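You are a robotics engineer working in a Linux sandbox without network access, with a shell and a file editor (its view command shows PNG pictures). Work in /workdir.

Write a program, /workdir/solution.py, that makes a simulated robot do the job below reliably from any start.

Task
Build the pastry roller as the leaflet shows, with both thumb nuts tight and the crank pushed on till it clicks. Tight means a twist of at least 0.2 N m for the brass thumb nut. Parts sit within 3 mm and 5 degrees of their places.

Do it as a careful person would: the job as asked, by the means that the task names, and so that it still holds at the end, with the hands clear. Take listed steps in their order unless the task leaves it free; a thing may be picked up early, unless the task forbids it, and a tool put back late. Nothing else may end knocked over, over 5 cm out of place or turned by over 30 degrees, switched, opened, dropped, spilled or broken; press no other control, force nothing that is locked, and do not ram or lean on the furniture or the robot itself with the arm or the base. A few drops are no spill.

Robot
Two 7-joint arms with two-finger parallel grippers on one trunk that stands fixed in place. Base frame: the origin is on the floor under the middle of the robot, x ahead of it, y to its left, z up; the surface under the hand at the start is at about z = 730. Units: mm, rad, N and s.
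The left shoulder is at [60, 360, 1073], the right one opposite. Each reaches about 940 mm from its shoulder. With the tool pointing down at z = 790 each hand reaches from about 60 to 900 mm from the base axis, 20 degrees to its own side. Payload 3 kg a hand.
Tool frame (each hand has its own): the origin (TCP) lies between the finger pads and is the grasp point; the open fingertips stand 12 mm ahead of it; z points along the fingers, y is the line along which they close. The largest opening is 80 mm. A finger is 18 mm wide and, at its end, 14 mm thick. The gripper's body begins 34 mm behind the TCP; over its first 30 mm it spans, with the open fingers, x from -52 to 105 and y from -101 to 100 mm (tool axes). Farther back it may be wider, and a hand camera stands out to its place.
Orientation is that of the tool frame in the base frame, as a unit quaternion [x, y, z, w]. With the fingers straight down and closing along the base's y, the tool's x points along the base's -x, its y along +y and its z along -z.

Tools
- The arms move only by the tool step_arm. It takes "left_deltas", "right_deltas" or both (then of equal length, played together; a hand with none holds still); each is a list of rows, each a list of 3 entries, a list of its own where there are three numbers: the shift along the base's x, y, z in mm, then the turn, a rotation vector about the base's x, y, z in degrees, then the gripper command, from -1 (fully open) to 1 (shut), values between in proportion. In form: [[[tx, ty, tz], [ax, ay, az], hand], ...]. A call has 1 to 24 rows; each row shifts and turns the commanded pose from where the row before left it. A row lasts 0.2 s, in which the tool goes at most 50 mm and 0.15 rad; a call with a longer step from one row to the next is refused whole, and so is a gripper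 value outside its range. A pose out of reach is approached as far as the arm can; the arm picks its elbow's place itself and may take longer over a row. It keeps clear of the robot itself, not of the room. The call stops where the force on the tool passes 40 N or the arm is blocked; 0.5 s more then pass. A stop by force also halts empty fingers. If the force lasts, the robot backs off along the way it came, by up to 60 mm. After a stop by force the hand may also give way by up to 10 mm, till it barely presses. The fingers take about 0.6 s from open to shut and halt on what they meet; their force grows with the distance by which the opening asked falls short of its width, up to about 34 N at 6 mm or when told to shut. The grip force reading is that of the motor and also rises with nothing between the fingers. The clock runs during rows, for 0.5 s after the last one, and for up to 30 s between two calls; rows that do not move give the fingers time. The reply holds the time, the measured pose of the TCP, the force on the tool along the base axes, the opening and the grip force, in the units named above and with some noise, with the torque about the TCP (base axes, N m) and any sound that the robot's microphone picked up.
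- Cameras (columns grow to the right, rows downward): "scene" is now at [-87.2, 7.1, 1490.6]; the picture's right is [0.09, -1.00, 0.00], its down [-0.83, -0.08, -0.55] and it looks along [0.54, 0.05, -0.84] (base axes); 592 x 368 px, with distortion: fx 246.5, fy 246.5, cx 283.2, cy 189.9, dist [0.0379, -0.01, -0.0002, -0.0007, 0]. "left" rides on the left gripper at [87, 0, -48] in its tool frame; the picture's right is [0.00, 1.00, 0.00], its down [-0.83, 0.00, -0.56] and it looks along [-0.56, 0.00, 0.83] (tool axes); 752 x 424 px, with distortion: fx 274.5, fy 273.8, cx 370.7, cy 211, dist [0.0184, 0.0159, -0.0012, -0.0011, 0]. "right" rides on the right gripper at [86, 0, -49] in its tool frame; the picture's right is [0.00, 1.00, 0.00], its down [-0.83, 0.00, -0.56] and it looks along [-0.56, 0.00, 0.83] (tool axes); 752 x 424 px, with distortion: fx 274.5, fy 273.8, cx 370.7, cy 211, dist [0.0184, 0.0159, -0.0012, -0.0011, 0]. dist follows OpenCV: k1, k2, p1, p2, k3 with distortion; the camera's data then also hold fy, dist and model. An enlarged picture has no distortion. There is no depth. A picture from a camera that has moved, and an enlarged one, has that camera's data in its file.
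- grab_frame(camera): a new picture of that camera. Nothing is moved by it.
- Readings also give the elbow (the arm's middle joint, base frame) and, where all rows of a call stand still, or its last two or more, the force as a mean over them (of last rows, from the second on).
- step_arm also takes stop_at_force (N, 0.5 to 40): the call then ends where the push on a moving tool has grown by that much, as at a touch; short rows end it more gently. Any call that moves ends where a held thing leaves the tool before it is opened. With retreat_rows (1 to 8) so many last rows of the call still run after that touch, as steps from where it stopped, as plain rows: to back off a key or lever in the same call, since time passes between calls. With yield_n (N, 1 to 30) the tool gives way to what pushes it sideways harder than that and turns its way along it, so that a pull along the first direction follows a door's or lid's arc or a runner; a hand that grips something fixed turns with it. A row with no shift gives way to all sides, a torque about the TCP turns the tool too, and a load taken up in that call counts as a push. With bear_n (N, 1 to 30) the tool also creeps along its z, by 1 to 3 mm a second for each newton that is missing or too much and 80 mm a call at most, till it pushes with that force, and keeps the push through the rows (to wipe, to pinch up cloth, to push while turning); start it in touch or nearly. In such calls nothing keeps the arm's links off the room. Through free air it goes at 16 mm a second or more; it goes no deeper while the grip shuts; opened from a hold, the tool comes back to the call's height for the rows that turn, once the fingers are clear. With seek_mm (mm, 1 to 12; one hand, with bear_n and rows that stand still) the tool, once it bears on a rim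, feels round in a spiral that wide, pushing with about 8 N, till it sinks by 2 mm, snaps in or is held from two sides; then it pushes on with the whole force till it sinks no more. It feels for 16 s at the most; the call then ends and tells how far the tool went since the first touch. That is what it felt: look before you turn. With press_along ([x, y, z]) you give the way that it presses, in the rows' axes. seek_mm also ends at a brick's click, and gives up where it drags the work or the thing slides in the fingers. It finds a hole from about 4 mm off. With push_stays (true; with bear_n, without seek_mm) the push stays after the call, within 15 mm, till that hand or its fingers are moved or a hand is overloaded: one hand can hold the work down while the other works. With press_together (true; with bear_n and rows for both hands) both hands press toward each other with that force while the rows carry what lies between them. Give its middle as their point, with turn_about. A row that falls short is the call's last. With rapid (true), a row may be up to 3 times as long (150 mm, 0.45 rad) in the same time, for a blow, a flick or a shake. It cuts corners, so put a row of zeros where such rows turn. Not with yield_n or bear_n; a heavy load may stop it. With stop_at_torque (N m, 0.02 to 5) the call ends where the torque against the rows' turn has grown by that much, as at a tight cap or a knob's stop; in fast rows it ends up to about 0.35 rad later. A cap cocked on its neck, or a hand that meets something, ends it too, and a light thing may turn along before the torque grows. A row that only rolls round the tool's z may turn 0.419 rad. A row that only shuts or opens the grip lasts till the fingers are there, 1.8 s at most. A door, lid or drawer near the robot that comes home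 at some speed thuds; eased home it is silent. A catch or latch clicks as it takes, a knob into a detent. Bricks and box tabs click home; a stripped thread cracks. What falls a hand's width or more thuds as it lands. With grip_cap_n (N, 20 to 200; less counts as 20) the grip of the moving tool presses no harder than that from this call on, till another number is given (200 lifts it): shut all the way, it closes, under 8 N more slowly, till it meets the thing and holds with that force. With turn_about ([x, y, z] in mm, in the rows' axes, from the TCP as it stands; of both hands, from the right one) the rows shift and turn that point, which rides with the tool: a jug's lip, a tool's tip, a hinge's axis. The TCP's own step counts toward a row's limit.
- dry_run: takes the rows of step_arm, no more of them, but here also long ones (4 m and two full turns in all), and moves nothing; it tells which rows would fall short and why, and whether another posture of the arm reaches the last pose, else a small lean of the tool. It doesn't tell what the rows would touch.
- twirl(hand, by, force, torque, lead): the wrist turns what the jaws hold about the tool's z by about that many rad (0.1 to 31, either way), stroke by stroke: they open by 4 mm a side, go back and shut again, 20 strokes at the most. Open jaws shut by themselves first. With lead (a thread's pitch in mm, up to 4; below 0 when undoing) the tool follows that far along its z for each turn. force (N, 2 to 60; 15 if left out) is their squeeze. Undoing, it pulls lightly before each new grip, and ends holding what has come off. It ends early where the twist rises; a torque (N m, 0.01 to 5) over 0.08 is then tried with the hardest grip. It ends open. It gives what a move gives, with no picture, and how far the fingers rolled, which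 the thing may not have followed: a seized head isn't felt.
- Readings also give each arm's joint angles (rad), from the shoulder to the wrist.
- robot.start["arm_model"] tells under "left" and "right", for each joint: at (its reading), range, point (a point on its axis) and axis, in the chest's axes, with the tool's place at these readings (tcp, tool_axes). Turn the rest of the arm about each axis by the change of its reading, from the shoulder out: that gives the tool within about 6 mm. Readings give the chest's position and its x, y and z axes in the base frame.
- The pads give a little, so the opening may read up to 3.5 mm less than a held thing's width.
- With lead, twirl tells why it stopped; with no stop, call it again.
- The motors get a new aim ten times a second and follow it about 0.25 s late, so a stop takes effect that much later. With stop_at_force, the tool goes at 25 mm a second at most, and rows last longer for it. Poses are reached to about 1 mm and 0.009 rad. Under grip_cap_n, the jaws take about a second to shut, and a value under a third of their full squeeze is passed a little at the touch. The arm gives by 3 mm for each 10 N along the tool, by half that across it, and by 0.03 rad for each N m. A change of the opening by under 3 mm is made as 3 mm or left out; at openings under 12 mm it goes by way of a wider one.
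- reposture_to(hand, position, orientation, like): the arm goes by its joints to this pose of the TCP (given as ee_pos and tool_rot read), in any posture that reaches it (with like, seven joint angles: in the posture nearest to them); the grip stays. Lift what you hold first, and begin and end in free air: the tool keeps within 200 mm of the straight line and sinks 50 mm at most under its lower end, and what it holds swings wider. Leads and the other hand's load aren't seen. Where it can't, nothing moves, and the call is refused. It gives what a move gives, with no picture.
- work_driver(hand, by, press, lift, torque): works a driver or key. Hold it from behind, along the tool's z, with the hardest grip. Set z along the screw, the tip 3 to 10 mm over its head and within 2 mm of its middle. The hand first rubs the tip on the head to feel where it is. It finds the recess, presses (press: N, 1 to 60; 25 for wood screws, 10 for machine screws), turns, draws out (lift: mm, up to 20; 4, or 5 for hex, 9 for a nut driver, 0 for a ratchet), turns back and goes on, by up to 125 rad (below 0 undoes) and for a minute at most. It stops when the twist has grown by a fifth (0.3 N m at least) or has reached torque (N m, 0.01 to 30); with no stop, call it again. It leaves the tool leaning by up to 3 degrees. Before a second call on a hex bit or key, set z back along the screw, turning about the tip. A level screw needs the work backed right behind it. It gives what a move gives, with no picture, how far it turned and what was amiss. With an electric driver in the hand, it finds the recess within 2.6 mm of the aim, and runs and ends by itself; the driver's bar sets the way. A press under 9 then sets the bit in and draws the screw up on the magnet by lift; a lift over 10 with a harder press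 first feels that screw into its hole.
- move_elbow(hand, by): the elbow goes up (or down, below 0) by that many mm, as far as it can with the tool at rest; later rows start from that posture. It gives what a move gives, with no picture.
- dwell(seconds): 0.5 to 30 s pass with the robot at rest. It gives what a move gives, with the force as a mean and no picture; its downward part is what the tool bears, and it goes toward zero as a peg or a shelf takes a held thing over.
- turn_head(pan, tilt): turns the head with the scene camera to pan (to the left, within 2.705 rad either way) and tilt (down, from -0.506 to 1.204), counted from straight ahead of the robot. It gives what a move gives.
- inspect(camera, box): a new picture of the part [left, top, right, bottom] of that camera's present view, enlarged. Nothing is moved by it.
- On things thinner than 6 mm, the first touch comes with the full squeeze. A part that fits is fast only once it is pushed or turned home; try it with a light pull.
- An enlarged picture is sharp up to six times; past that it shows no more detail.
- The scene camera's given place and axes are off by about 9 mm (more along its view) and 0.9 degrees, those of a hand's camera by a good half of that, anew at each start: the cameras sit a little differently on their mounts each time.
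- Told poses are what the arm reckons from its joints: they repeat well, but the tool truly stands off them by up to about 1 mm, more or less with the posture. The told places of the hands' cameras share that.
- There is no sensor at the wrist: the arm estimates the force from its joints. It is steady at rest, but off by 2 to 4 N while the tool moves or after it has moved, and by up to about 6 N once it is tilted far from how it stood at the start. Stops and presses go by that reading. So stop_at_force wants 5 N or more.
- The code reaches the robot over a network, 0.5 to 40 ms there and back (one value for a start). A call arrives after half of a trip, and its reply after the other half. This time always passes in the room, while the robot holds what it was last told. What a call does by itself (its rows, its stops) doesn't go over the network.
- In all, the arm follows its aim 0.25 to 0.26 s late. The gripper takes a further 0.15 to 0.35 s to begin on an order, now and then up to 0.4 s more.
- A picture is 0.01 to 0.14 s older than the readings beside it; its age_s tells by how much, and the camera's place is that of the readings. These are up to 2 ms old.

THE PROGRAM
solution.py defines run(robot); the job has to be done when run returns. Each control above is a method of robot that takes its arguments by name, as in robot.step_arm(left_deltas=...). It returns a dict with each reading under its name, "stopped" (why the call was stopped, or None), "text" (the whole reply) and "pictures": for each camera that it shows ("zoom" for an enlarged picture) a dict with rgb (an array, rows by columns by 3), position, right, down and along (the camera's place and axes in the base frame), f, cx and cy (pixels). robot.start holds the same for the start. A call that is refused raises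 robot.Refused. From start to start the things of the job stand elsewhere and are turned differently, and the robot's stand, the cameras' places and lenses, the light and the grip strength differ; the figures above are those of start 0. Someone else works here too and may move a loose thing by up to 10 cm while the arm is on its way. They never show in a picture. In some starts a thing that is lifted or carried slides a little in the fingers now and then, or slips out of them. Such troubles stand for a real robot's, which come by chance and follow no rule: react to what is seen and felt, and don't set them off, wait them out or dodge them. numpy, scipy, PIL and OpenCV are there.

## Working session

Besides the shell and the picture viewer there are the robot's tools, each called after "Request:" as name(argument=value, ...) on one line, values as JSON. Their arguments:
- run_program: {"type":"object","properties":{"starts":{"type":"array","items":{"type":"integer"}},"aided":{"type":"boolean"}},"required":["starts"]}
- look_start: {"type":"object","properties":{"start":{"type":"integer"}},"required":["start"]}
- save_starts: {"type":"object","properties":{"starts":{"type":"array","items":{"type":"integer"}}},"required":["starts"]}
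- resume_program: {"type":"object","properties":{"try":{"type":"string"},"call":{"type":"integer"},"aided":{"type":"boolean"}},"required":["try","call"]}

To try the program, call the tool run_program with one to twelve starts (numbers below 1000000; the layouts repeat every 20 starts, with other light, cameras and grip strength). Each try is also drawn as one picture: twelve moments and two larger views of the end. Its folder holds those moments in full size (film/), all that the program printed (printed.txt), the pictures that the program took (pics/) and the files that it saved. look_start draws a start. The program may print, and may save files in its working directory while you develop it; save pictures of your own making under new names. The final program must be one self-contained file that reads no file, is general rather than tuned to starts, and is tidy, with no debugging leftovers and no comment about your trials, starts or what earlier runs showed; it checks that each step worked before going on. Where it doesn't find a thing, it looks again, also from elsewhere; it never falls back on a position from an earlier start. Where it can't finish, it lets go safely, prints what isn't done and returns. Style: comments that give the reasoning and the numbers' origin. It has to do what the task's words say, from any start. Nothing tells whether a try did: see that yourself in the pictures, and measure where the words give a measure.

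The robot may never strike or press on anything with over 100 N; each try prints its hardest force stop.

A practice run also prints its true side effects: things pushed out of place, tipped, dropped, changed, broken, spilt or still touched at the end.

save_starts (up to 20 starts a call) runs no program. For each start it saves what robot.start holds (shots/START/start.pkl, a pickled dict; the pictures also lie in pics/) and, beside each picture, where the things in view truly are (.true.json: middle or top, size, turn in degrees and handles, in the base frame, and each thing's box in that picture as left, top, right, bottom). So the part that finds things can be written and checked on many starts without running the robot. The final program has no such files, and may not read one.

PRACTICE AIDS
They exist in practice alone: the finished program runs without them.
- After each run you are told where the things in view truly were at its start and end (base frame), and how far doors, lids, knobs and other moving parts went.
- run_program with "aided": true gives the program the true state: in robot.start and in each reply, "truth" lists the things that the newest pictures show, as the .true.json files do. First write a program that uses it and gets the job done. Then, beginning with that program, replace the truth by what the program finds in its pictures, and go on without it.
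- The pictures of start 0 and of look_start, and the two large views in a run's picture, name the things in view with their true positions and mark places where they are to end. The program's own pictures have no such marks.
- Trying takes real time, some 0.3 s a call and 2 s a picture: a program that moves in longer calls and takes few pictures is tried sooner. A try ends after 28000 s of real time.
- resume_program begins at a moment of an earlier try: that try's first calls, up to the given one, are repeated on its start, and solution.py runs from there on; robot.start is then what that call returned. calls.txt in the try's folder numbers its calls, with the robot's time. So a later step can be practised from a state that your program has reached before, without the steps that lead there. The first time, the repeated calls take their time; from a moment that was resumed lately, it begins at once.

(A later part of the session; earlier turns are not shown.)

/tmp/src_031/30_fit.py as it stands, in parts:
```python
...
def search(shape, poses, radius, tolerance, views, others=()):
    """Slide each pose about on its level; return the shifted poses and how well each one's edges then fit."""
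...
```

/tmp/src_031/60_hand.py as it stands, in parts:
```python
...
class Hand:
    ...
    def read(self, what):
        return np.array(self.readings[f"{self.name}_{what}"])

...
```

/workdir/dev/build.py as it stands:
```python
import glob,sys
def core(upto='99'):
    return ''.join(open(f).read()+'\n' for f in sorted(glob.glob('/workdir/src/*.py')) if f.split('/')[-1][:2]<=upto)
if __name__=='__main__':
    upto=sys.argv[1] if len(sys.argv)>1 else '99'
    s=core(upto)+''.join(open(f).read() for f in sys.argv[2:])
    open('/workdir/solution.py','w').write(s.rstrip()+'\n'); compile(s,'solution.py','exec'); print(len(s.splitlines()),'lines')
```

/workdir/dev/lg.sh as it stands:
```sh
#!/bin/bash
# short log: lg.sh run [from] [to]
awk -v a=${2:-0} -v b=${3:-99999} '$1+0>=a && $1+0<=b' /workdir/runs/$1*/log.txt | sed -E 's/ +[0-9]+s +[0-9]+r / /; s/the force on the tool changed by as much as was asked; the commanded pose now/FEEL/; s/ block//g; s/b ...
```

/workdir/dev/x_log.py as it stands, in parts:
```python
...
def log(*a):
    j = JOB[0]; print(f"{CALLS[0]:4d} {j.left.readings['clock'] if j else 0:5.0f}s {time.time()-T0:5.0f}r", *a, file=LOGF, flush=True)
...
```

Request:
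run_program(starts=[100,101,102,103,104,105,106,107,108,109,110,111])

```text
start 100: the program ran to its end; ended at 1453 s after 563 calls; force stops 0; side effects: none; picture: runs/031_start100/film.png
truly, at the start (base frame, mm): bronze seat block middle [572.0, -419.0, 744.0], turned 104.0 degrees; bronze seat block middle [464.0, -395.0, 744.0], turned 107.0 degrees; white spacer block middle [290.0, 104.0, 759.0], turned 147.0 degrees; white spacer block middle [322.0, 1.0, 759.0], turned -59.0 degrees; black cover block middle [262.0, -101.0, 751.0], turned 158.0 degrees; black cover block middle [534.0, -108.0, 751.0], turned -175.0 degrees; wooden roller middle [511.0, 312.0, 758.0], turned 180.0 degrees; steel drive roller middle [421.0, 301.0, 758.0], turned 180.0 degrees; red top plate middle [303.0, 296.0, 750.0], turned 45.0 degrees; brass thumb nut middle [336.0, -110.0, 748.0], turned 73.0 degrees; brass thumb nut middle [529.0, 6.0, 748.0], turned -50.0 degrees; roller crank middle [321.0, -291.0, 749.0], turned 0.0 degrees; roller base middle [425.0, 57.0, 806.0], turned -90.0 degrees; green prep board middle [395.0, 37.0, 737.0], turned -90.0 degrees; roller leaflet middle [696.0, -39.0, 863.0], turned -90.0 degrees
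truly, at the end (base frame, mm): bronze seat block middle [425.0, -13.0, 768.0], turned 90.0 degrees; bronze seat block middle [425.0, 127.0, 768.0], turned -90.0 degrees; white spacer block middle [425.0, 127.0, 803.0], turned -90.0 degrees; white spacer block middle [425.0, -14.0, 803.0], turned -90.0 degrees; black cover block middle [425.0, -13.0, 836.0], turned 90.0 degrees; black cover block middle [425.0, 126.0, 836.0], turned -90.0 degrees; wooden roller middle [425.0, 57.0, 782.0], turned -180.0 degrees; steel drive roller middle [425.0, 46.0, 823.0], turned -180.0 degrees; red top plate middle [425.0, 57.0, 861.0], turned -90.0 degrees; brass thumb nut middle [445.0, -13.0, 865.0], turned -51.0 degrees; brass thumb nut middle [404.0, 127.0, 865.0], turned -82.0 degrees; roller crank middle [427.0, -63.0, 797.0], turned 0.0 degrees
Trying again: the white spacer block has slipped out.
The pastry roller is built.

start 101: the program did not end by itself; ended at 60 s after 49 calls; force stops 0; side effects: none; picture: runs/031_start101/film.png
truly, at the start (base frame, mm): bronze seat block middle [500.0, -149.0, 752.0], turned -96.0 degrees; bronze seat block middle [362.0, -189.0, 752.0], turned -126.0 degrees; white spacer block middle [467.0, -425.0, 757.0], turned -168.0 degrees; white spacer block middle [387.0, -35.0, 759.0], turned 154.0 degrees; black cover block middle [344.0, -113.0, 751.0], turned 58.0 degrees; black cover block middle [654.0, -369.0, 751.0], turned -48.0 degrees; wooden roller middle [611.0, 262.0, 758.0], turned -180.0 degrees; steel drive roller middle [521.0, 251.0, 758.0], turned 180.0 degrees; red top plate middle [388.0, 246.0, 750.0], turned 137.0 degrees; brass thumb nut middle [534.0, -398.0, 748.0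], turned -144.0 degrees; brass thumb nut middle [386.0, -244.0, 748.0], turned -1.0 degrees; roller crank middle [422.0, -341.0, 749.0], turned 0.0 degrees; roller base middle [525.0, 7.0, 806.0], turned -90.0 degrees; roller leaflet middle [791.0, 63.0, 863.0], turned -91.0 degrees; green prep board middle [495.0, -13.0, 737.0], turned -90.0 degrees
truly, at the end (base frame, mm): bronze seat block middle [500.0, -149.0, 752.0], turned -96.0 degrees; bronze seat block middle [362.0, -189.0, 752.0], turned -126.0 degrees; white spacer block middle [467.0, -425.0, 757.0], turned -168.0 degrees; white spacer block middle [387.0, -35.0, 759.0], turned 154.0 degrees; black cover block middle [344.0, -113.0, 751.0], turned 58.0 degrees; black cover block middle [654.0, -369.0, 751.0], turned -48.0 degrees; wooden roller middle [611.0, 262.0, 758.0], turned -180.0 degrees; steel drive roller middle [521.0, 251.0, 758.0], turned 180.0 degrees; red top plate middle [388.0, 246.0, 750.0], turned 137.0 degrees; brass thumb nut middle [534.0, -398.0, 748.0], turned -144.0 degrees; brass thumb nut middle [386.0, -244.0, 748.0], turned -1.0 degrees; roller crank middle [422.0, -341.0, 749.0], turned 0.0 degrees; roller base middle [525.0, 7.0, 806.0], turned -90.0 degrees; green prep board middle [495.0, -13.0, 737.0], turned -90.0 degrees; roller leaflet middle [791.0, 63.0, 863.0], turned -91.0 degrees

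start 102: the program ran to its end; ended at 1571 s after 592 calls; force stops 0; side effects: none; picture: runs/031_start102/film.png
truly, at the start (base frame, mm): bronze seat block middle [637.0, -223.0, 752.0], turned -79.0 degrees; bronze seat block middle [331.0, -295.0, 752.0], turned -44.0 degrees; white spacer block middle [597.0, -370.0, 759.0], turned -73.0 degrees; white spacer block middle [372.0, -54.0, 759.0], turned -67.0 degrees; black cover block middle [494.0, -136.0, 751.0], turned 122.0 degrees; black cover block middle [489.0, -452.0, 743.0], turned -151.0 degrees; wooden roller middle [611.0, 262.0, 758.0], turned 180.0 degrees; steel drive roller middle [521.0, 251.0, 758.0], turned 180.0 degrees; red top plate middle [388.0, 304.0, 750.0], turned -127.0 degrees; brass thumb nut middle [601.0, -125.0, 748.0], turned 128.0 degrees; brass thumb nut middle [396.0, -134.0, 748.0], turned -29.0 degrees; roller crank middle [421.0, -341.0, 749.0], turned 0.0 degrees; roller leaflet middle [805.0, 45.0, 863.0], turned -88.0 degrees; roller base middle [525.0, 7.0, 806.0], turned -90.0 degrees; green prep board middle [495.0, -13.0, 737.0], turned -90.0 degrees
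truly, at the end (base frame, mm): bronze seat block middle [525.0, -63.0, 768.0], turned -90.0 degrees; bronze seat block middle [525.0, 77.0, 768.0], turned -90.0 degrees; white spacer block middle [525.0, -63.0, 803.0], turned 90.0 degrees; white spacer block middle [525.0, 76.0, 803.0], turned -90.0 degrees; black cover block middle [525.0, 76.0, 836.0], turned -90.0 degrees; black cover block middle [525.0, -63.0, 836.0], turned -90.0 degrees; wooden roller middle [525.0, 7.0, 782.0], turned 180.0 degrees; steel drive roller middle [525.0, -3.0, 823.0], turned -180.0 degrees; red top plate middle [525.0, 7.0, 861.0], turned 90.0 degrees; brass thumb nut middle [545.0, -63.0, 865.0], turned -59.0 degrees; brass thumb nut middle [505.0, 77.0, 865.0], turned 64.0 degrees; roller crank middle [527.0, -113.0, 797.0], turned 0.0 degrees
Trying again: the bronze seat block has slipped out.
Trying again: the bronze seat block doesn't lie as it did.
The pastry roller is built.

start 103: the program ran to its end; ended at 1293 s after 487 calls; force stops 0; side effects: none; picture: runs/031_start103/film.png
truly, at the start (base frame, mm): bronze seat block middle [381.0, 33.0, 752.0], turned -176.0 degrees; bronze seat block middle [562.0, -100.0, 752.0], turned -61.0 degrees; white spacer block middle [375.0, 135.0, 759.0], turned 5.0 degrees; white spacer block middle [273.0, -34.0, 757.0], turned 66.0 degrees; black cover block middle [495.0, -98.0, 751.0], turned -178.0 degrees; black cover block middle [294.0, -95.0, 751.0], turned 95.0 degrees; wooden roller middle [561.0, 312.0, 758.0], turned 180.0 degrees; steel drive roller middle [471.0, 301.0, 758.0], turned 180.0 degrees; red top plate middle [317.0, 294.0, 750.0], turned -81.0 degrees; brass thumb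 nut middle [603.0, -257.0, 748.0], turned 124.0 degrees; brass thumb nut middle [575.0, -316.0, 748.0], turned 131.0 degrees; roller crank middle [371.0, -291.0, 749.0], turned 0.0 degrees; roller leaflet middle [766.0, -3.0, 863.0], turned -93.0 degrees; roller base middle [475.0, 57.0, 806.0], turned -90.0 degrees; green prep board middle [445.0, 37.0, 737.0], turned -90.0 degrees
truly, at the end (base frame, mm): bronze seat block middle [474.0, -14.0, 768.0], turned 90.0 degrees; bronze seat block middle [476.0, 127.0, 768.0], turned -90.0 degrees; white spacer block middle [476.0, 127.0, 803.0], turned 90.0 degrees; white spacer block middle [475.0, -13.0, 803.0], turned 90.0 degrees; black cover block middle [476.0, 127.0, 836.0], turned 90.0 degrees; black cover block middle [475.0, -13.0, 836.0], turned 90.0 degrees; wooden roller middle [475.0, 57.0, 782.0], turned 179.0 degrees; steel drive roller middle [475.0, 47.0, 823.0], turned 180.0 degrees; red top plate middle [475.0, 57.0, 861.0], turned -90.0 degrees; brass thumb nut middle [455.0, 127.0, 865.0], turned -101.0 degrees; brass thumb nut middle [495.0, -13.0, 865.0], turned 161.0 degrees; roller crank middle [476.0, -63.0, 797.0], turned 0.0 degrees
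The pastry roller is built.

start 104: the program ran to its end; ended at 1464 s after 553 calls; force stops 0; side effects: none; picture: runs/031_start104/film.png
truly, at the start (base frame, mm): bronze seat block middle [545.0, -9.0, 752.0], turned 148.0 degrees; bronze seat block middle [579.0, -284.0, 749.0], turned -30.0 degrees; white spacer block middle [241.0, -228.0, 759.0], turned -160.0 degrees; white spacer block middle [400.0, -376.0, 759.0], turned 22.0 degrees; black cover block middle [459.0, -299.0, 751.0], turned 119.0 degrees; black cover block middle [414.0, -219.0, 751.0], turned -79.0 degrees; wooden roller middle [511.0, 262.0, 758.0], turned 180.0 degrees; steel drive roller middle [421.0, 251.0, 758.0], turned 180.0 degrees; red top plate middle [292.0, 174.0, 750.0], turned -19.0 degrees; brass thumb nut middle [357.0, -149.0, 748.0], turned 35.0 degrees; brass thumb nut middle [247.0, -387.0, 748.0], turned -150.0 degrees; roller crank middle [321.0, -341.0, 749.0], turned 0.0 degrees; roller leaflet middle [718.0, 26.0, 863.0], turned -86.0 degrees; roller base middle [425.0, 7.0, 806.0], turned -90.0 degrees; green prep board middle [395.0, -13.0, 737.0], turned -90.0 degrees
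truly, at the end (base frame, mm): bronze seat block middle [425.0, 77.0, 768.0], turned 90.0 degrees; bronze seat block middle [425.0, -63.0, 768.0], turned 90.0 degrees; white spacer block middle [425.0, -63.0, 803.0], turned 90.0 degrees; white spacer block middle [424.0, 78.0, 803.0], turned 91.0 degrees; black cover block middle [425.0, 78.0, 836.0], turned 90.0 degrees; black cover block middle [425.0, -63.0, 836.0], turned -90.0 degrees; wooden roller middle [425.0, 6.0, 782.0], turned -180.0 degrees; steel drive roller middle [424.0, -4.0, 823.0], turned -180.0 degrees; red top plate middle [424.0, 7.0, 861.0], turned -90.0 degrees; brass thumb nut middle [445.0, -63.0, 865.0], turned 38.0 degrees; brass thumb nut middle [404.0, 77.0, 865.0], turned -154.0 degrees; roller crank middle [425.0, -113.0, 797.0], turned 6.0 degrees
Trying again: the black cover block doesn't lie as it did.
Trying again: the right camera can't get there.
Trying again: the left camera can't get there.
The pastry roller is built.

start 105: the program ran to its end; ended at 1730 s after 679 calls; force stops 0; side effects: none; picture: runs/031_start105/film.png
truly, at the start (base frame, mm): bronze seat block middle [443.0, 18.0, 752.0], turned 179.0 degrees; bronze seat block middle [372.0, -116.0, 752.0], turned 40.0 degrees; white spacer block middle [654.0, -293.0, 759.0], turned -127.0 degrees; white spacer block middle [627.0, -111.0, 759.0], turned 142.0 degrees; black cover block middle [337.0, 69.0, 751.0], turned 132.0 degrees; black cover block middle [598.0, -377.0, 749.0], turned 25.0 degrees; wooden roller middle [611.0, 312.0, 758.0], turned 180.0 degrees; steel drive roller middle [521.0, 301.0, 758.0], turned 180.0 degrees; red top plate middle [340.0,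 235.0, 750.0], turned 103.0 degrees; brass thumb nut middle [513.0, -407.0, 740.0], turned -39.0 degrees; brass thumb nut middle [357.0, -245.0, 748.0], turned -85.0 degrees; roller crank middle [421.0, -291.0, 749.0], turned 0.0 degrees; roller base middle [525.0, 57.0, 806.0], turned -90.0 degrees; green prep board middle [495.0, 37.0, 737.0], turned -90.0 degrees; roller leaflet middle [806.0, 46.0, 863.0], turned -94.0 degrees
truly, at the end (base frame, mm): bronze seat block middle [524.0, 128.0, 768.0], turned -90.0 degrees; bronze seat block middle [524.0, -13.0, 768.0], turned 90.0 degrees; white spacer block middle [525.0, -13.0, 803.0], turned -90.0 degrees; white spacer block middle [525.0, 127.0, 803.0], turned -90.0 degrees; black cover block middle [525.0, -13.0, 836.0], turned -90.0 degrees; black cover block middle [524.0, 128.0, 836.0], turned 90.0 degrees; wooden roller middle [525.0, 57.0, 782.0], turned -180.0 degrees; steel drive roller middle [525.0, 48.0, 823.0], turned -179.0 degrees; red top plate middle [524.0, 57.0, 861.0], turned 90.0 degrees; brass thumb nut middle [504.0, 127.0, 865.0], turned 100.0 degrees; brass thumb nut middle [545.0, -13.0, 865.0], turned 24.0 degrees; roller crank middle [386.0, -368.0, 745.0], turned 177.0 degrees
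Trying again: the white spacer block has slipped out.
Trying again: the white spacer block has slipped out.
Trying again: the thumb nut has slipped out.
Trying again: the crank doesn't go in as it is held.
Trying again: there is no spot to lay the crank on.
Trying again: there is no spot to lay the crank on.
Trying again: there is no spot to lay the crank on.
Trying again: there is no spot to lay the crank on.
Trying again: there is no spot to lay the crank on.
Trying again: there is no spot to lay the crank on.
Trying again: there is no spot to lay the crank on.
Trying again: there is no spot to lay the crank on.
Trying again: there is no spot to lay the crank on.
Trying again: there is no spot to lay the crank on.
Trying again: there is no spot to lay the crank on.
Trying again: there is no spot to lay the crank on.
Trying again: there is no spot to lay the crank on.
Trying again: there is no spot to lay the crank on.
Trying again: there is no spot to lay the crank on.
Trying again: there is no spot to lay the crank on.
Trying again: there is no spot to lay the crank on.
Trying again: there is no spot to lay the crank on.
Trying again: there is no spot to lay the crank on.
Trying again: there is no spot to lay the crank on.
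Trying again: there is no spot to lay the crank on.
Trying again: there is no spot to lay the crank on.
Trying again: there is no spot to lay the crank on.
Trying again: there is no spot to lay the crank on.
Not done: crank.

start 106: the program ran to its end; ended at 1546 s after 502 calls; force stops 0; side effects: none; picture: runs/031_start106/film.png
truly, at the start (base frame, mm): bronze seat block middle [579.0, -314.0, 749.0], turned 91.0 degrees; bronze seat block middle [338.0, -93.0, 752.0], turned 6.0 degrees; white spacer block middle [573.0, -379.0, 757.0], turned -147.0 degrees; white spacer block middle [526.0, -209.0, 759.0], turned 15.0 degrees; black cover block middle [232.0, -64.0, 751.0], turned 124.0 degrees; black cover block middle [380.0, -412.0, 751.0], turned 119.0 degrees; wooden roller middle [511.0, 262.0, 758.0], turned -180.0 degrees; steel drive roller middle [421.0, 251.0, 758.0], turned 180.0 degrees; red top plate middle [279.0, 179.0, 750.0], turned -26.0 degrees; brass thumb nut middle [396.0, -137.0, 748.0], turned -61.0 degrees; brass thumb nut middle [503.0, -313.0, 748.0], turned 99.0 degrees; roller crank middle [322.0, -341.0, 749.0], turned 0.0 degrees; roller leaflet middle [716.0, 41.0, 863.0], turned -94.0 degrees; roller base middle [425.0, 7.0, 806.0], turned -90.0 degrees; green prep board middle [395.0, -13.0, 737.0], turned -90.0 degrees
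truly, at the end (base frame, mm): bronze seat block middle [426.0, 77.0, 768.0], turned -90.0 degrees; bronze seat block middle [425.0, -63.0, 768.0], turned -90.0 degrees; white spacer block middle [425.0, -63.0, 803.0], turned 90.0 degrees; white spacer block middle [426.0, 77.0, 803.0], turned 90.0 degrees; black cover block middle [425.0, -63.0, 836.0], turned 90.0 degrees; black cover block middle [425.0, 77.0, 836.0], turned 90.0 degrees; wooden roller middle [425.0, 6.0, 782.0], turned 180.0 degrees; steel drive roller middle [425.0, -3.0, 823.0], turned 180.0 degrees; red top plate middle [425.0, 7.0, 861.0], turned -90.0 degrees; brass thumb nut middle [445.0, -63.0, 865.0], turned -5.0 degrees; brass thumb nut middle [405.0, 77.0, 865.0], turned 137.0 degrees; roller crank middle [437.0, -113.0, 847.0], turned 0.0 degrees
The pastry roller is built.

start 107: the program ran to its end; ended at 1332 s after 481 calls; force stops 0; side effects: none; picture: runs/031_start107/film.png
truly, at the start (base frame, mm): bronze seat block middle [517.0, -449.0, 752.0], turned 20.0 degrees; bronze seat block middle [392.0, -360.0, 752.0], turned -7.0 degrees; white spacer block middle [302.0, 25.0, 759.0], turned 54.0 degrees; white spacer block middle [429.0, -255.0, 759.0], turned -158.0 degrees; black cover block middle [267.0, -453.0, 751.0], turned 76.0 degrees; black cover block middle [518.0, -58.0, 751.0], turned 31.0 degrees; wooden roller middle [511.0, 212.0, 758.0], turned -180.0 degrees; steel drive roller middle [421.0, 201.0, 758.0], turned 180.0 degrees; red top plate middle [298.0, 164.0, 750.0], turned 46.0 degrees; brass thumb nut middle [320.0, -224.0, 748.0], turned 72.0 degrees; brass thumb nut middle [235.0, -183.0, 748.0], turned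 42.0 degrees; roller crank middle [322.0, -391.0, 749.0], turned 0.0 degrees; roller leaflet middle [729.0, -44.0, 863.0], turned -96.0 degrees; roller base middle [425.0, -43.0, 806.0], turned -90.0 degrees; green prep board middle [395.0, -63.0, 737.0], turned -90.0 degrees
truly, at the end (base frame, mm): bronze seat block middle [424.0, 27.0, 768.0], turned 90.0 degrees; bronze seat block middle [424.0, -113.0, 768.0], turned 90.0 degrees; white spacer block middle [425.0, 27.0, 803.0], turned -90.0 degrees; white spacer block middle [425.0, -113.0, 803.0], turned 90.0 degrees; black cover block middle [425.0, -113.0, 836.0], turned 90.0 degrees; black cover block middle [425.0, 27.0, 836.0], turned 90.0 degrees; wooden roller middle [425.0, -43.0, 782.0], turned 180.0 degrees; steel drive roller middle [425.0, -53.0, 823.0], turned -180.0 degrees; red top plate middle [424.0, -44.0, 861.0], turned 90.0 degrees; brass thumb nut middle [445.0, -113.0, 865.0], turned -19.0 degrees; brass thumb nut middle [405.0, 27.0, 865.0], turned 58.0 degrees; roller crank middle [428.0, -163.0, 797.0], turned 0.0 degrees
Trying again: the left camera can't get there.
Trying again: the right camera can't get there.
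Trying again: the left camera can't get there.
The pastry roller is built.

start 108: the program ran to its end; ended at 1405 s after 543 calls; force stops 0; side effects: none; picture: runs/031_start108/film.png
truly, at the start (base frame, mm): bronze seat block middle [455.0, -111.0, 752.0], turned -90.0 degrees; bronze seat block middle [357.0, -421.0, 750.0], turned -37.0 degrees; white spacer block middle [547.0, -130.0, 759.0], turned -148.0 degrees; white spacer block middle [552.0, -219.0, 759.0], turned -34.0 degrees; black cover block middle [291.0, -222.0, 751.0], turned -11.0 degrees; black cover block middle [596.0, -43.0, 751.0], turned -171.0 degrees; wooden roller middle [561.0, 262.0, 758.0], turned -180.0 degrees; steel drive roller middle [471.0, 251.0, 758.0], turned 180.0 degrees; red top plate middle [317.0, 188.0, 750.0], turned -61.0 degrees; brass thumb nut middle [534.0, -388.0, 748.0], turned 174.0 degrees; brass thumb nut middle [388.0, -222.0, 748.0], turned 120.0 degrees; roller crank middle [372.0, -341.0, 749.0], turned 0.0 degrees; roller leaflet middle [776.0, 20.0, 863.0], turned -88.0 degrees; roller base middle [475.0, 7.0, 806.0], turned -90.0 degrees; green prep board middle [445.0, -13.0, 737.0], turned -90.0 degrees
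truly, at the end (base frame, mm): bronze seat block middle [475.0, 77.0, 768.0], turned -90.0 degrees; bronze seat block middle [474.0, -64.0, 768.0], turned -90.0 degrees; white spacer block middle [475.0, -64.0, 803.0], turned -90.0 degrees; white spacer block middle [475.0, 77.0, 803.0], turned -90.0 degrees; black cover block middle [475.0, -63.0, 836.0], turned -91.0 degrees; black cover block middle [475.0, 76.0, 836.0], turned 90.0 degrees; wooden roller middle [475.0, 7.0, 782.0], turned 180.0 degrees; steel drive roller middle [476.0, -3.0, 823.0], turned 180.0 degrees; red top plate middle [474.0, 6.0, 861.0], turned -90.0 degrees; brass thumb nut middle [455.0, 77.0, 865.0], turned -96.0 degrees; brass thumb nut middle [495.0, -63.0, 865.0], turned 63.0 degrees; roller crank middle [477.0, -113.0, 797.0], turned 0.0 degrees
Trying again: the thumb nut doesn't lie as it did.
The pastry roller is built.

start 109: the program ran to its end; ended at 1512 s after 565 calls; force stops 0; side effects: none; picture: runs/031_start109/film.png
truly, at the start (base frame, mm): bronze seat block middle [564.0, -208.0, 752.0], turned -150.0 degrees; bronze seat block middle [821.0, -264.0, 751.0], turned -131.0 degrees; white spacer block middle [780.0, -40.0, 759.0], turned 76.0 degrees; white spacer block middle [500.0, -122.0, 759.0], turned -156.0 degrees; black cover block middle [677.0, -74.0, 751.0], turned -58.0 degrees; black cover block middle [722.0, -368.0, 750.0], turned 53.0 degrees; wooden roller middle [761.0, 312.0, 758.0], turned -180.0 degrees; steel drive roller middle [671.0, 301.0, 758.0], turned 180.0 degrees; red top plate middle [548.0, 36.0, 750.0], turned -83.0 degrees; brass thumb nut middle [489.0, -297.0, 748.0], turned -92.0 degrees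; brass thumb nut middle [837.0, -342.0, 743.0], turned 93.0 degrees; roller crank middle [572.0, -291.0, 749.0], turned 0.0 degrees; roller base middle [675.0, 57.0, 806.0], turned -90.0 degrees; green prep board middle [645.0, 37.0, 737.0], turned -90.0 degrees
truly, at the end (base frame, mm): bronze seat block middle [675.0, -14.0, 768.0], turned 90.0 degrees; bronze seat block middle [675.0, 127.0, 768.0], turned -90.0 degrees; white spacer block middle [675.0, 127.0, 803.0], turned -90.0 degrees; white spacer block middle [676.0, -13.0, 803.0], turned 90.0 degrees; black cover block middle [675.0, 127.0, 836.0], turned -90.0 degrees; black cover block middle [676.0, -13.0, 836.0], turned 90.0 degrees; wooden roller middle [675.0, 57.0, 782.0], turned -180.0 degrees; steel drive roller middle [676.0, 47.0, 823.0], turned -180.0 degrees; red top plate middle [675.0, 58.0, 861.0], turned -90.0 degrees; brass thumb nut middle [695.0, -13.0, 865.0], turned -50.0 degrees; brass thumb nut middle [655.0, 127.0, 865.0], turned -42.0 degrees; roller crank middle [678.0, -63.0, 797.0], turned 0.0 degrees
The pastry roller is built.

start 110: the program ran to its end; ended at 1608 s after 573 calls; force stops 0; side effects: none; picture: runs/031_start110/film.png
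truly, at the start (base frame, mm): bronze seat block middle [469.0, 39.0, 752.0], turned -1.0 degrees; bronze seat block middle [485.0, -211.0, 752.0], turned -67.0 degrees; white spacer block middle [655.0, -200.0, 759.0], turned -4.0 degrees; white spacer block middle [398.0, -231.0, 759.0], turned 98.0 degrees; black cover block middle [563.0, -107.0, 751.0], turned -102.0 degrees; black cover block middle [575.0, -309.0, 751.0], turned 101.0 degrees; wooden roller middle [661.0, 312.0, 758.0], turned 180.0 degrees; steel drive roller middle [571.0, 301.0, 758.0], turned 180.0 degrees; red top plate middle [389.0, 179.0, 750.0], turned -80.0 degrees; brass thumb nut middle [391.0, -317.0, 748.0], turned 11.0 degrees; brass thumb nut middle [357.0, -171.0, 743.0], turned -90.0 degrees; roller crank middle [471.0, -291.0, 749.0], turned 0.0 degrees; roller leaflet middle [863.0, 130.0, 863.0], turned -90.0 degrees; roller base middle [575.0, 57.0, 806.0], turned -90.0 degrees; green prep board middle [545.0, 37.0, 737.0], turned -90.0 degrees
truly, at the end (base frame, mm): bronze seat block middle [574.0, 127.0, 768.0], turned 90.0 degrees; bronze seat block middle [575.0, -13.0, 768.0], turned 90.0 degrees; white spacer block middle [576.0, -14.0, 803.0], turned 90.0 degrees; white spacer block middle [575.0, 126.0, 803.0], turned -90.0 degrees; black cover block middle [575.0, 127.0, 836.0], turned -90.0 degrees; black cover block middle [575.0, -13.0, 836.0], turned -90.0 degrees; wooden roller middle [575.0, 56.0, 782.0], turned -180.0 degrees; steel drive roller middle [575.0, 46.0, 823.0], turned -180.0 degrees; red top plate middle [575.0, 57.0, 861.0], turned -89.0 degrees; brass thumb nut middle [555.0, 127.0, 865.0], turned 12.0 degrees; brass thumb nut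 middle [595.0, -13.0, 865.0], turned 119.0 degrees; roller crank middle [578.0, -63.0, 797.0], turned 0.0 degrees
Trying again: the thumb nut isn't seen clearly where it was.
The pastry roller is built.

start 111: the simulator could not run this start; take another
```

```bash
cd /workdir; ls runs/031_start101; tail -3 runs/031_start101/calls.txt | cut -c1-200; tail -c 600 runs/031_start101/printed.txt; cat runs/031_start101/log.txt | cut -c1-150; ls runs | grep 031_start111; free -m; cat /sys/fs/cgroup/memory.max /sys/fs/cgroup/memory.peak /sys/fs/cgroup/memory.events 2>/dev/null; df -h /workdir | tail -1; for s in 105 106; do echo "== $s"; n=$(grep -n "ckpt crank" runs/031_start$s/log.txt | head -1 | cut -d: -f2 | awk '{print $1}'); W=160 bash dev/lg.sh 031_start$s $n | grep -v -e ckpt -e 'no spot' | awk '!/ press / || NR%4==0'; done
```

```text
calls.txt
film
film.png
log.txt
pics
printed.txt
solution.py
47 57.2 s reposture_to
48 59.9 s reposture_to
49 59.9 s inspect
  30    33s    43r calibrate [524.9   6.  738. ] yaw -0.1 tilt 0.25 edges 0.70
031_start111
               total        used        free      shared  buff/cache   available
Mem:            3984         393        3503          13         326        3591
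Swap:              0           0           0
/dev/vda        252G  7.1G   75G   9% /
== 105
 643 plan crank [395.2 -257.8 749.] right w 7 lean 30 cost 7.4 -> crank
 648 locate crank [395.1 -257.9 749.] tilt 0 edges 0.61 [645, 648]
 648 plan crank [395.1 -257.9 749.] right w 7 lean 30 cost 7.4 -> crank
 656 taken w 6.5 look edges 0.68
 662 load [-2.9 -0.1 0.6] [-0.1 22.4 -0.2] edges 0.49 fits 106 w 6.5
 663 base [0.4 0.8 -0.5] [0.2 0.4 0.2] edges 0.53
 663 slide_in False miss [26.5 3.9 0.5] F [1.3 2.2 -0.9]
 664 !! TROUBLE in seat the crank doesn't go in as it is held
 675 * step_arm right stopped in row 4 (right hand): FEEL l [389.8 -380.4 761.5] [-0.3 -0.6 -0.9] 
 679 end
== 106
 418 plan crank [293.4 -309.2 749.1] right w 7 lean 30 cost 9.0 -> crank
 425 locate crank [293.9 -308.8 749.] tilt 0 edges 0.58 [422, 425]
 425 plan crank [293.9 -308.8 749.] right w 7 lean 30 cost 9.0 -> crank
 434 taken w 6.3 look edges 0.68
 440 load [-1.2 0.4 -7.1] [0.7 -6. 1.1] edges 0.44 fits 106 w 6.3
 441 base [0.4 -0.3 0.2] [0.2 0. -0.] edges 0.57
 443 * step_arm right stopped in row 10 (right hand): FEEL [433.1 -117.6 848.2] [-1.4 -0.7 0.7] 
 444 * step_arm right stopped in row 4 (right hand): it sank and bears again, or is held from two sides; the commanded pose is now t [429.7 -102.5 849.9] [-1.3 
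 445 slide_in True miss [2.2 4.4 0.7] F [-1.5 1.3 -0.3]
 453 press left [424.9 106.7 831.9] [0. 1.3 1.6] [-0.7 0.4 -1.7] 6.3
 457 press left [425. 105.7 831.9] [0. 1.5 0.7] [-1.5 -1.2 -0.5] 6.3
 461 press left [424.8 103.5 831.7] [-0.3 3.8 0.3] [-1.6 -1.4 -0.7] 6.3
 465 press left [425.5 103.4 831.8] [0.1 6.4 0.1] [-1.8 -5.3 -1.7] 6.3
 469 press left [425.7 103. 831.6] [0. 9.8 0.3] [-1.5 -8.3 -1.] 6.3
 473 press left [425.4 102.6 832.1] [-0.1 12.9 0.2] [-3.4 -11.6 0.3] 6.3
 477 press right [429.9 -101.4 849.7] [0.4 16.9 0.4] [-3. -14.5 -0.8] 6.3
 478 * before snap [-3. -14.5 -0.8]
 478 * step_arm right snap [429.8 -100.8 850.2] [-3. -15.9 -0.1] 
 479 press right [429.8 -100.8 850.1] [0.4 16.7 0.4] [-3.2 -12.8 1.5] 6.4
 483 press left [425.5 102.5 831.9] [0.9 9.8 -0.5] [-3. -10. 1.] 6.3
 487 press left [424.9 103.1 831.9] [1.1 2.5 -0.8] [-1.7 -1.6 -1.3] 6.4
 491 sought crank [-0.2 0.8 0.] edges 0.57 [491] hangs 154.3
 492 sought crank [-0.2 0.8 0.1] edges 0.58 [492] hangs 154.0
 494 sought crank [-0.2 0.8 0.] edges 0.57 [494] hangs 154.0
 496 sought crank [-0.2 0.8 0.1] edges 0.57 [496] hangs 154.0
 502 end
```

```bash
cd /workdir; export OMP_NUM_THREADS=1; dmesg 2>/dev/null | grep -i -E "oom|killed" | tail -5; python dev/tr.py 031_start105 662 662r; cp /tmp/a.png /tmp/b.png; python dev/tr.py 031_start106 440 440r; python -c "
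import cv2,numpy as np
cv2.imwrite('/tmp/a.png',np.vstack([cv2.imread('/tmp/b.png'),cv2.imread('/tmp/a.png')]))"; ls runs/031_start106/film
```

```text
00_0s.png
01_35s.png
02_94s.png
03_136s.png
04_233s.png
05_321s.png
06_401s.png
07_559s.png
08_845s.png
09_1205s.png
10_1339s.png
11_1546s.png
```

View /tmp/a.png

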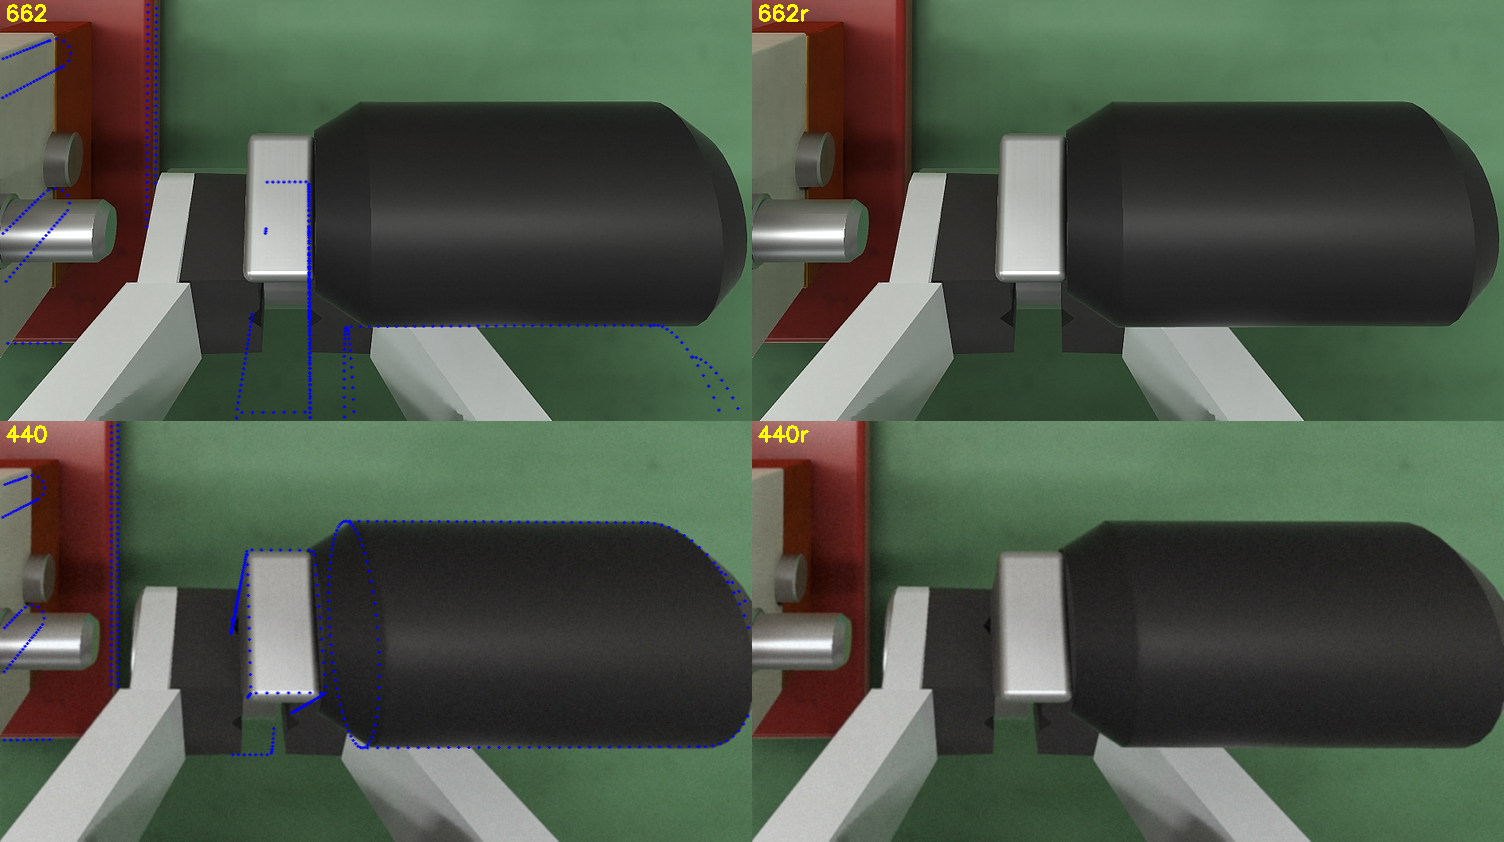

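View /workdir/runs/031_start106/film.png

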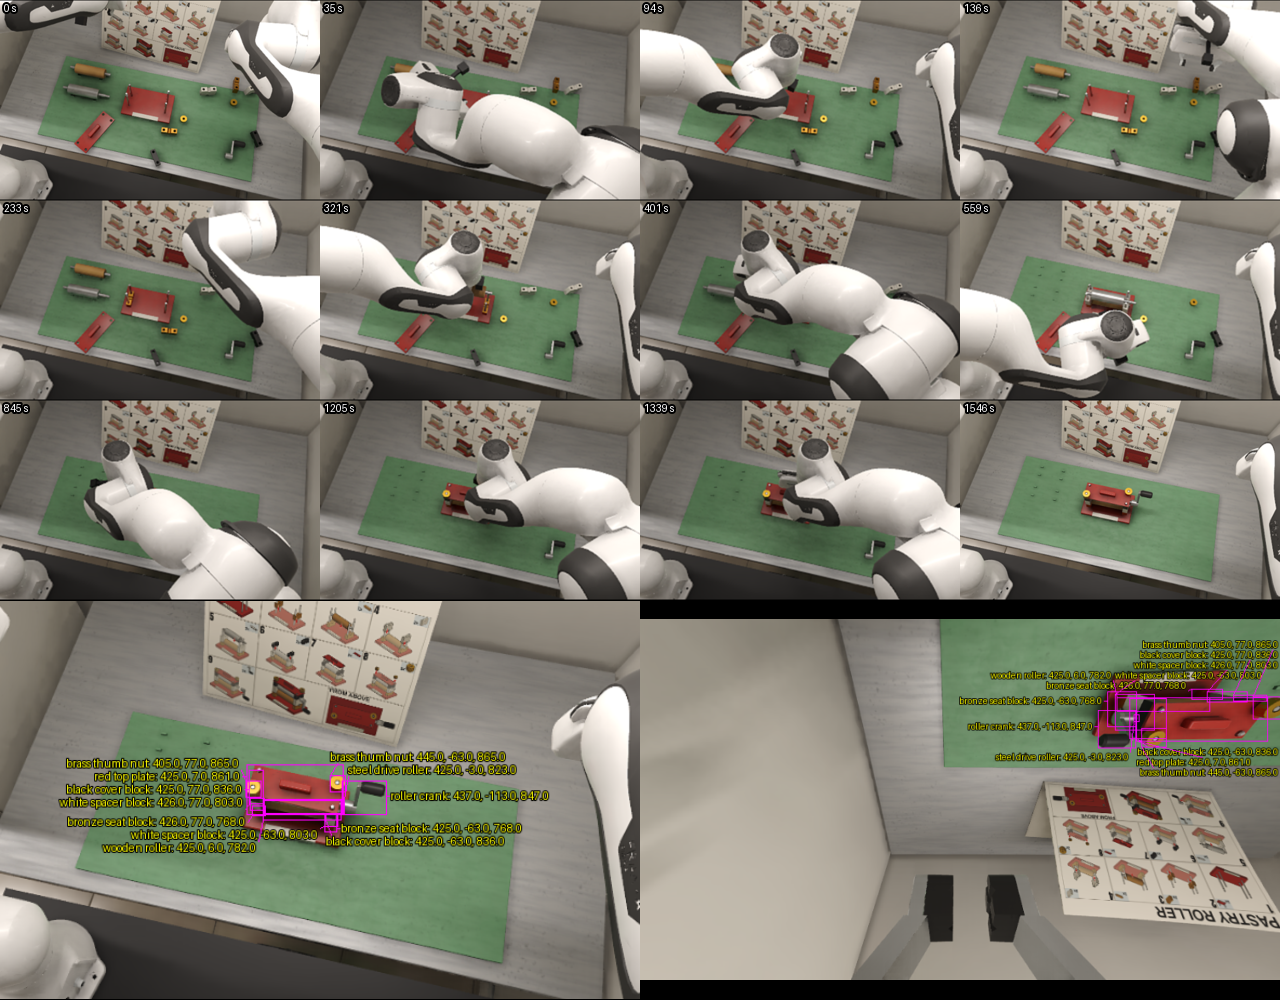

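```bash
cd /workdir; python - <<'E'
import glob,re,numpy as np,collections
E=collections.defaultdict(list)
for d in sorted(glob.glob('runs/02[67]_*')+glob.glob('runs/03[01]_*')):
    try: L=open(d+'/log.txt').read().splitlines()
    except: continue
    kind=None
    for l in L:
        if '== ckpt' in l: kind=l.split('ckpt ')[1]
        m=re.search(r'load \[(.*?)\] \[(.*?)\] edges ([\d.]+) fits (\d+)',l)
        if m:
            a=np.array(m[1].split(),float); b=np.array(m[2].split(),float); E[kind].append(float(m[3]))
            if kind!='crank' and (np.abs(a).max()>3 or np.abs(b).max()>4 or int(m[4])>1): print(d[5:],l.split()[0],kind[:6],a,b,m[3],m[4])
for k,v in E.items(): print(k,len(v),np.quantile(v,[0,.05,.5,1]))
E
```

```text
026_start60 318 top pl [-2.5 -0.5 -1.2] [ 0.6 -0.1  0. ] 0.71 31
026_start64 187 bronze [-18.2  -0.1  -0.1] [ -0.1 -33.4   0.2] 0.34 31
026_start64 193 bronze [-7.   0.4 -2.6] [-0.1  5.5  2.2] 0.43 31
026_start64 202 bronze [-2.2  0.6  0. ] [ 0.1 12.2 -1.3] 0.48 31
026_start64 205 bronze [0.3 0.1 5.7] [-0.7 18.8 -0.4] 0.82 31
026_start64 262 wooden [-3.5  0.6  1.5] [0.  0.5 0.3] 0.61 1
030_start62 91 bronze [-3.6  0.3  0.5] [ 0.  -0.6 -0.2] 0.80 1
030_start62 320 black  [-3.1  0.4  0.3] [ 0.1 -0.5 -0.1] 0.72 1
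030_start62 407 thumb  [-3.6  1.2  1.4] [ 0.6  0.7 -0. ] 0.73 1
030_start75 216 white  [ 0.5 -0.3  4.4] [-0.5 -0.5 -0.3] 0.76 106
030_start75 393 thumb  [-3.8  0.5  0.9] [ 0.2  0.8 -0. ] 0.72 1
031_start100 121 bronze [-1.   1.   3.9] [-0.2 -0.7  0.4] 0.81 106
031_start100 236 white  [-2.5  1.   5. ] [ 0.3  0.4 -0.4] 0.88 106
031_start100 267 white  [-0.6 -0.7  4.1] [-0.3  0.2 -0.1] 0.86 106
031_start103 212 white  [-0.4  0.4  0.1] [-0.1  0.3 -0.1] 0.63 106
031_start104 114 bronze [-3.3  1.1  0.1] [ 0.1 -0.7  0.3] 0.83 1
031_start104 376 top pl [ 1.3  0.2 -0.7] [-0.1 -0.8  0. ] 0.59 106
031_start104 442 thumb  [-10.2   0.  -10.7] [-0.1 -1.8  0. ] 0.60 106
031_start104 446 thumb  [ 9.4  0.2 11.3] [ 0.1  1.8 -0. ] 0.58 106
031_start104 450 thumb  [ 1.   0.1 -0.6] [ 0.  -1.7 -0. ] 0.62 106
031_start104 454 thumb  [-0.9  0.2  0.7] [-0.1  0.1  0. ] 0.65 106
031_start107 89 bronze [ 0.  -0.2  4.1] [0. 0. 0.] 0.89 106
031_start107 178 white  [ 0.2 -0.1  6.9] [ 0.2 -0.8  0.3] 0.78 106
031_start109 267 black  [-2.   0.8 -0.8] [1.1 0.3 0.7] 0.82 106
031_start110 210 white  [ 0.  -0.7  5.9] [ 0. -1. -0.] 0.81 106
031_start110 234 steel  [-1.8 -0.2  3.6] [0.  0.5 0.2] 0.58 1
031_start110 241 steel  [0.4 0.2 3.3] [-0.   0.6 -0. ] 0.57 106
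031_start110 352 thumb  [-0.1 -0.3  4.7] [-0.3  0.3  0. ] 0.76 106
bronze seat block 151 [0.34 0.74 0.8  0.89]
wooden roller 72 [0.59  0.6   0.675 0.81 ]
white spacer block 144 [0.63 0.71 0.79 0.89]
steel roller 72 [0.49 0.51 0.57 0.65]
black cover block 144 [0.64 0.71 0.79 0.88]
top plate 72 [0.59 0.64 0.74 0.79]
thumb nut 144 [0.58 0.66 0.73 0.81]
crank 300 [0.38  0.5   0.605 0.66 ]
```

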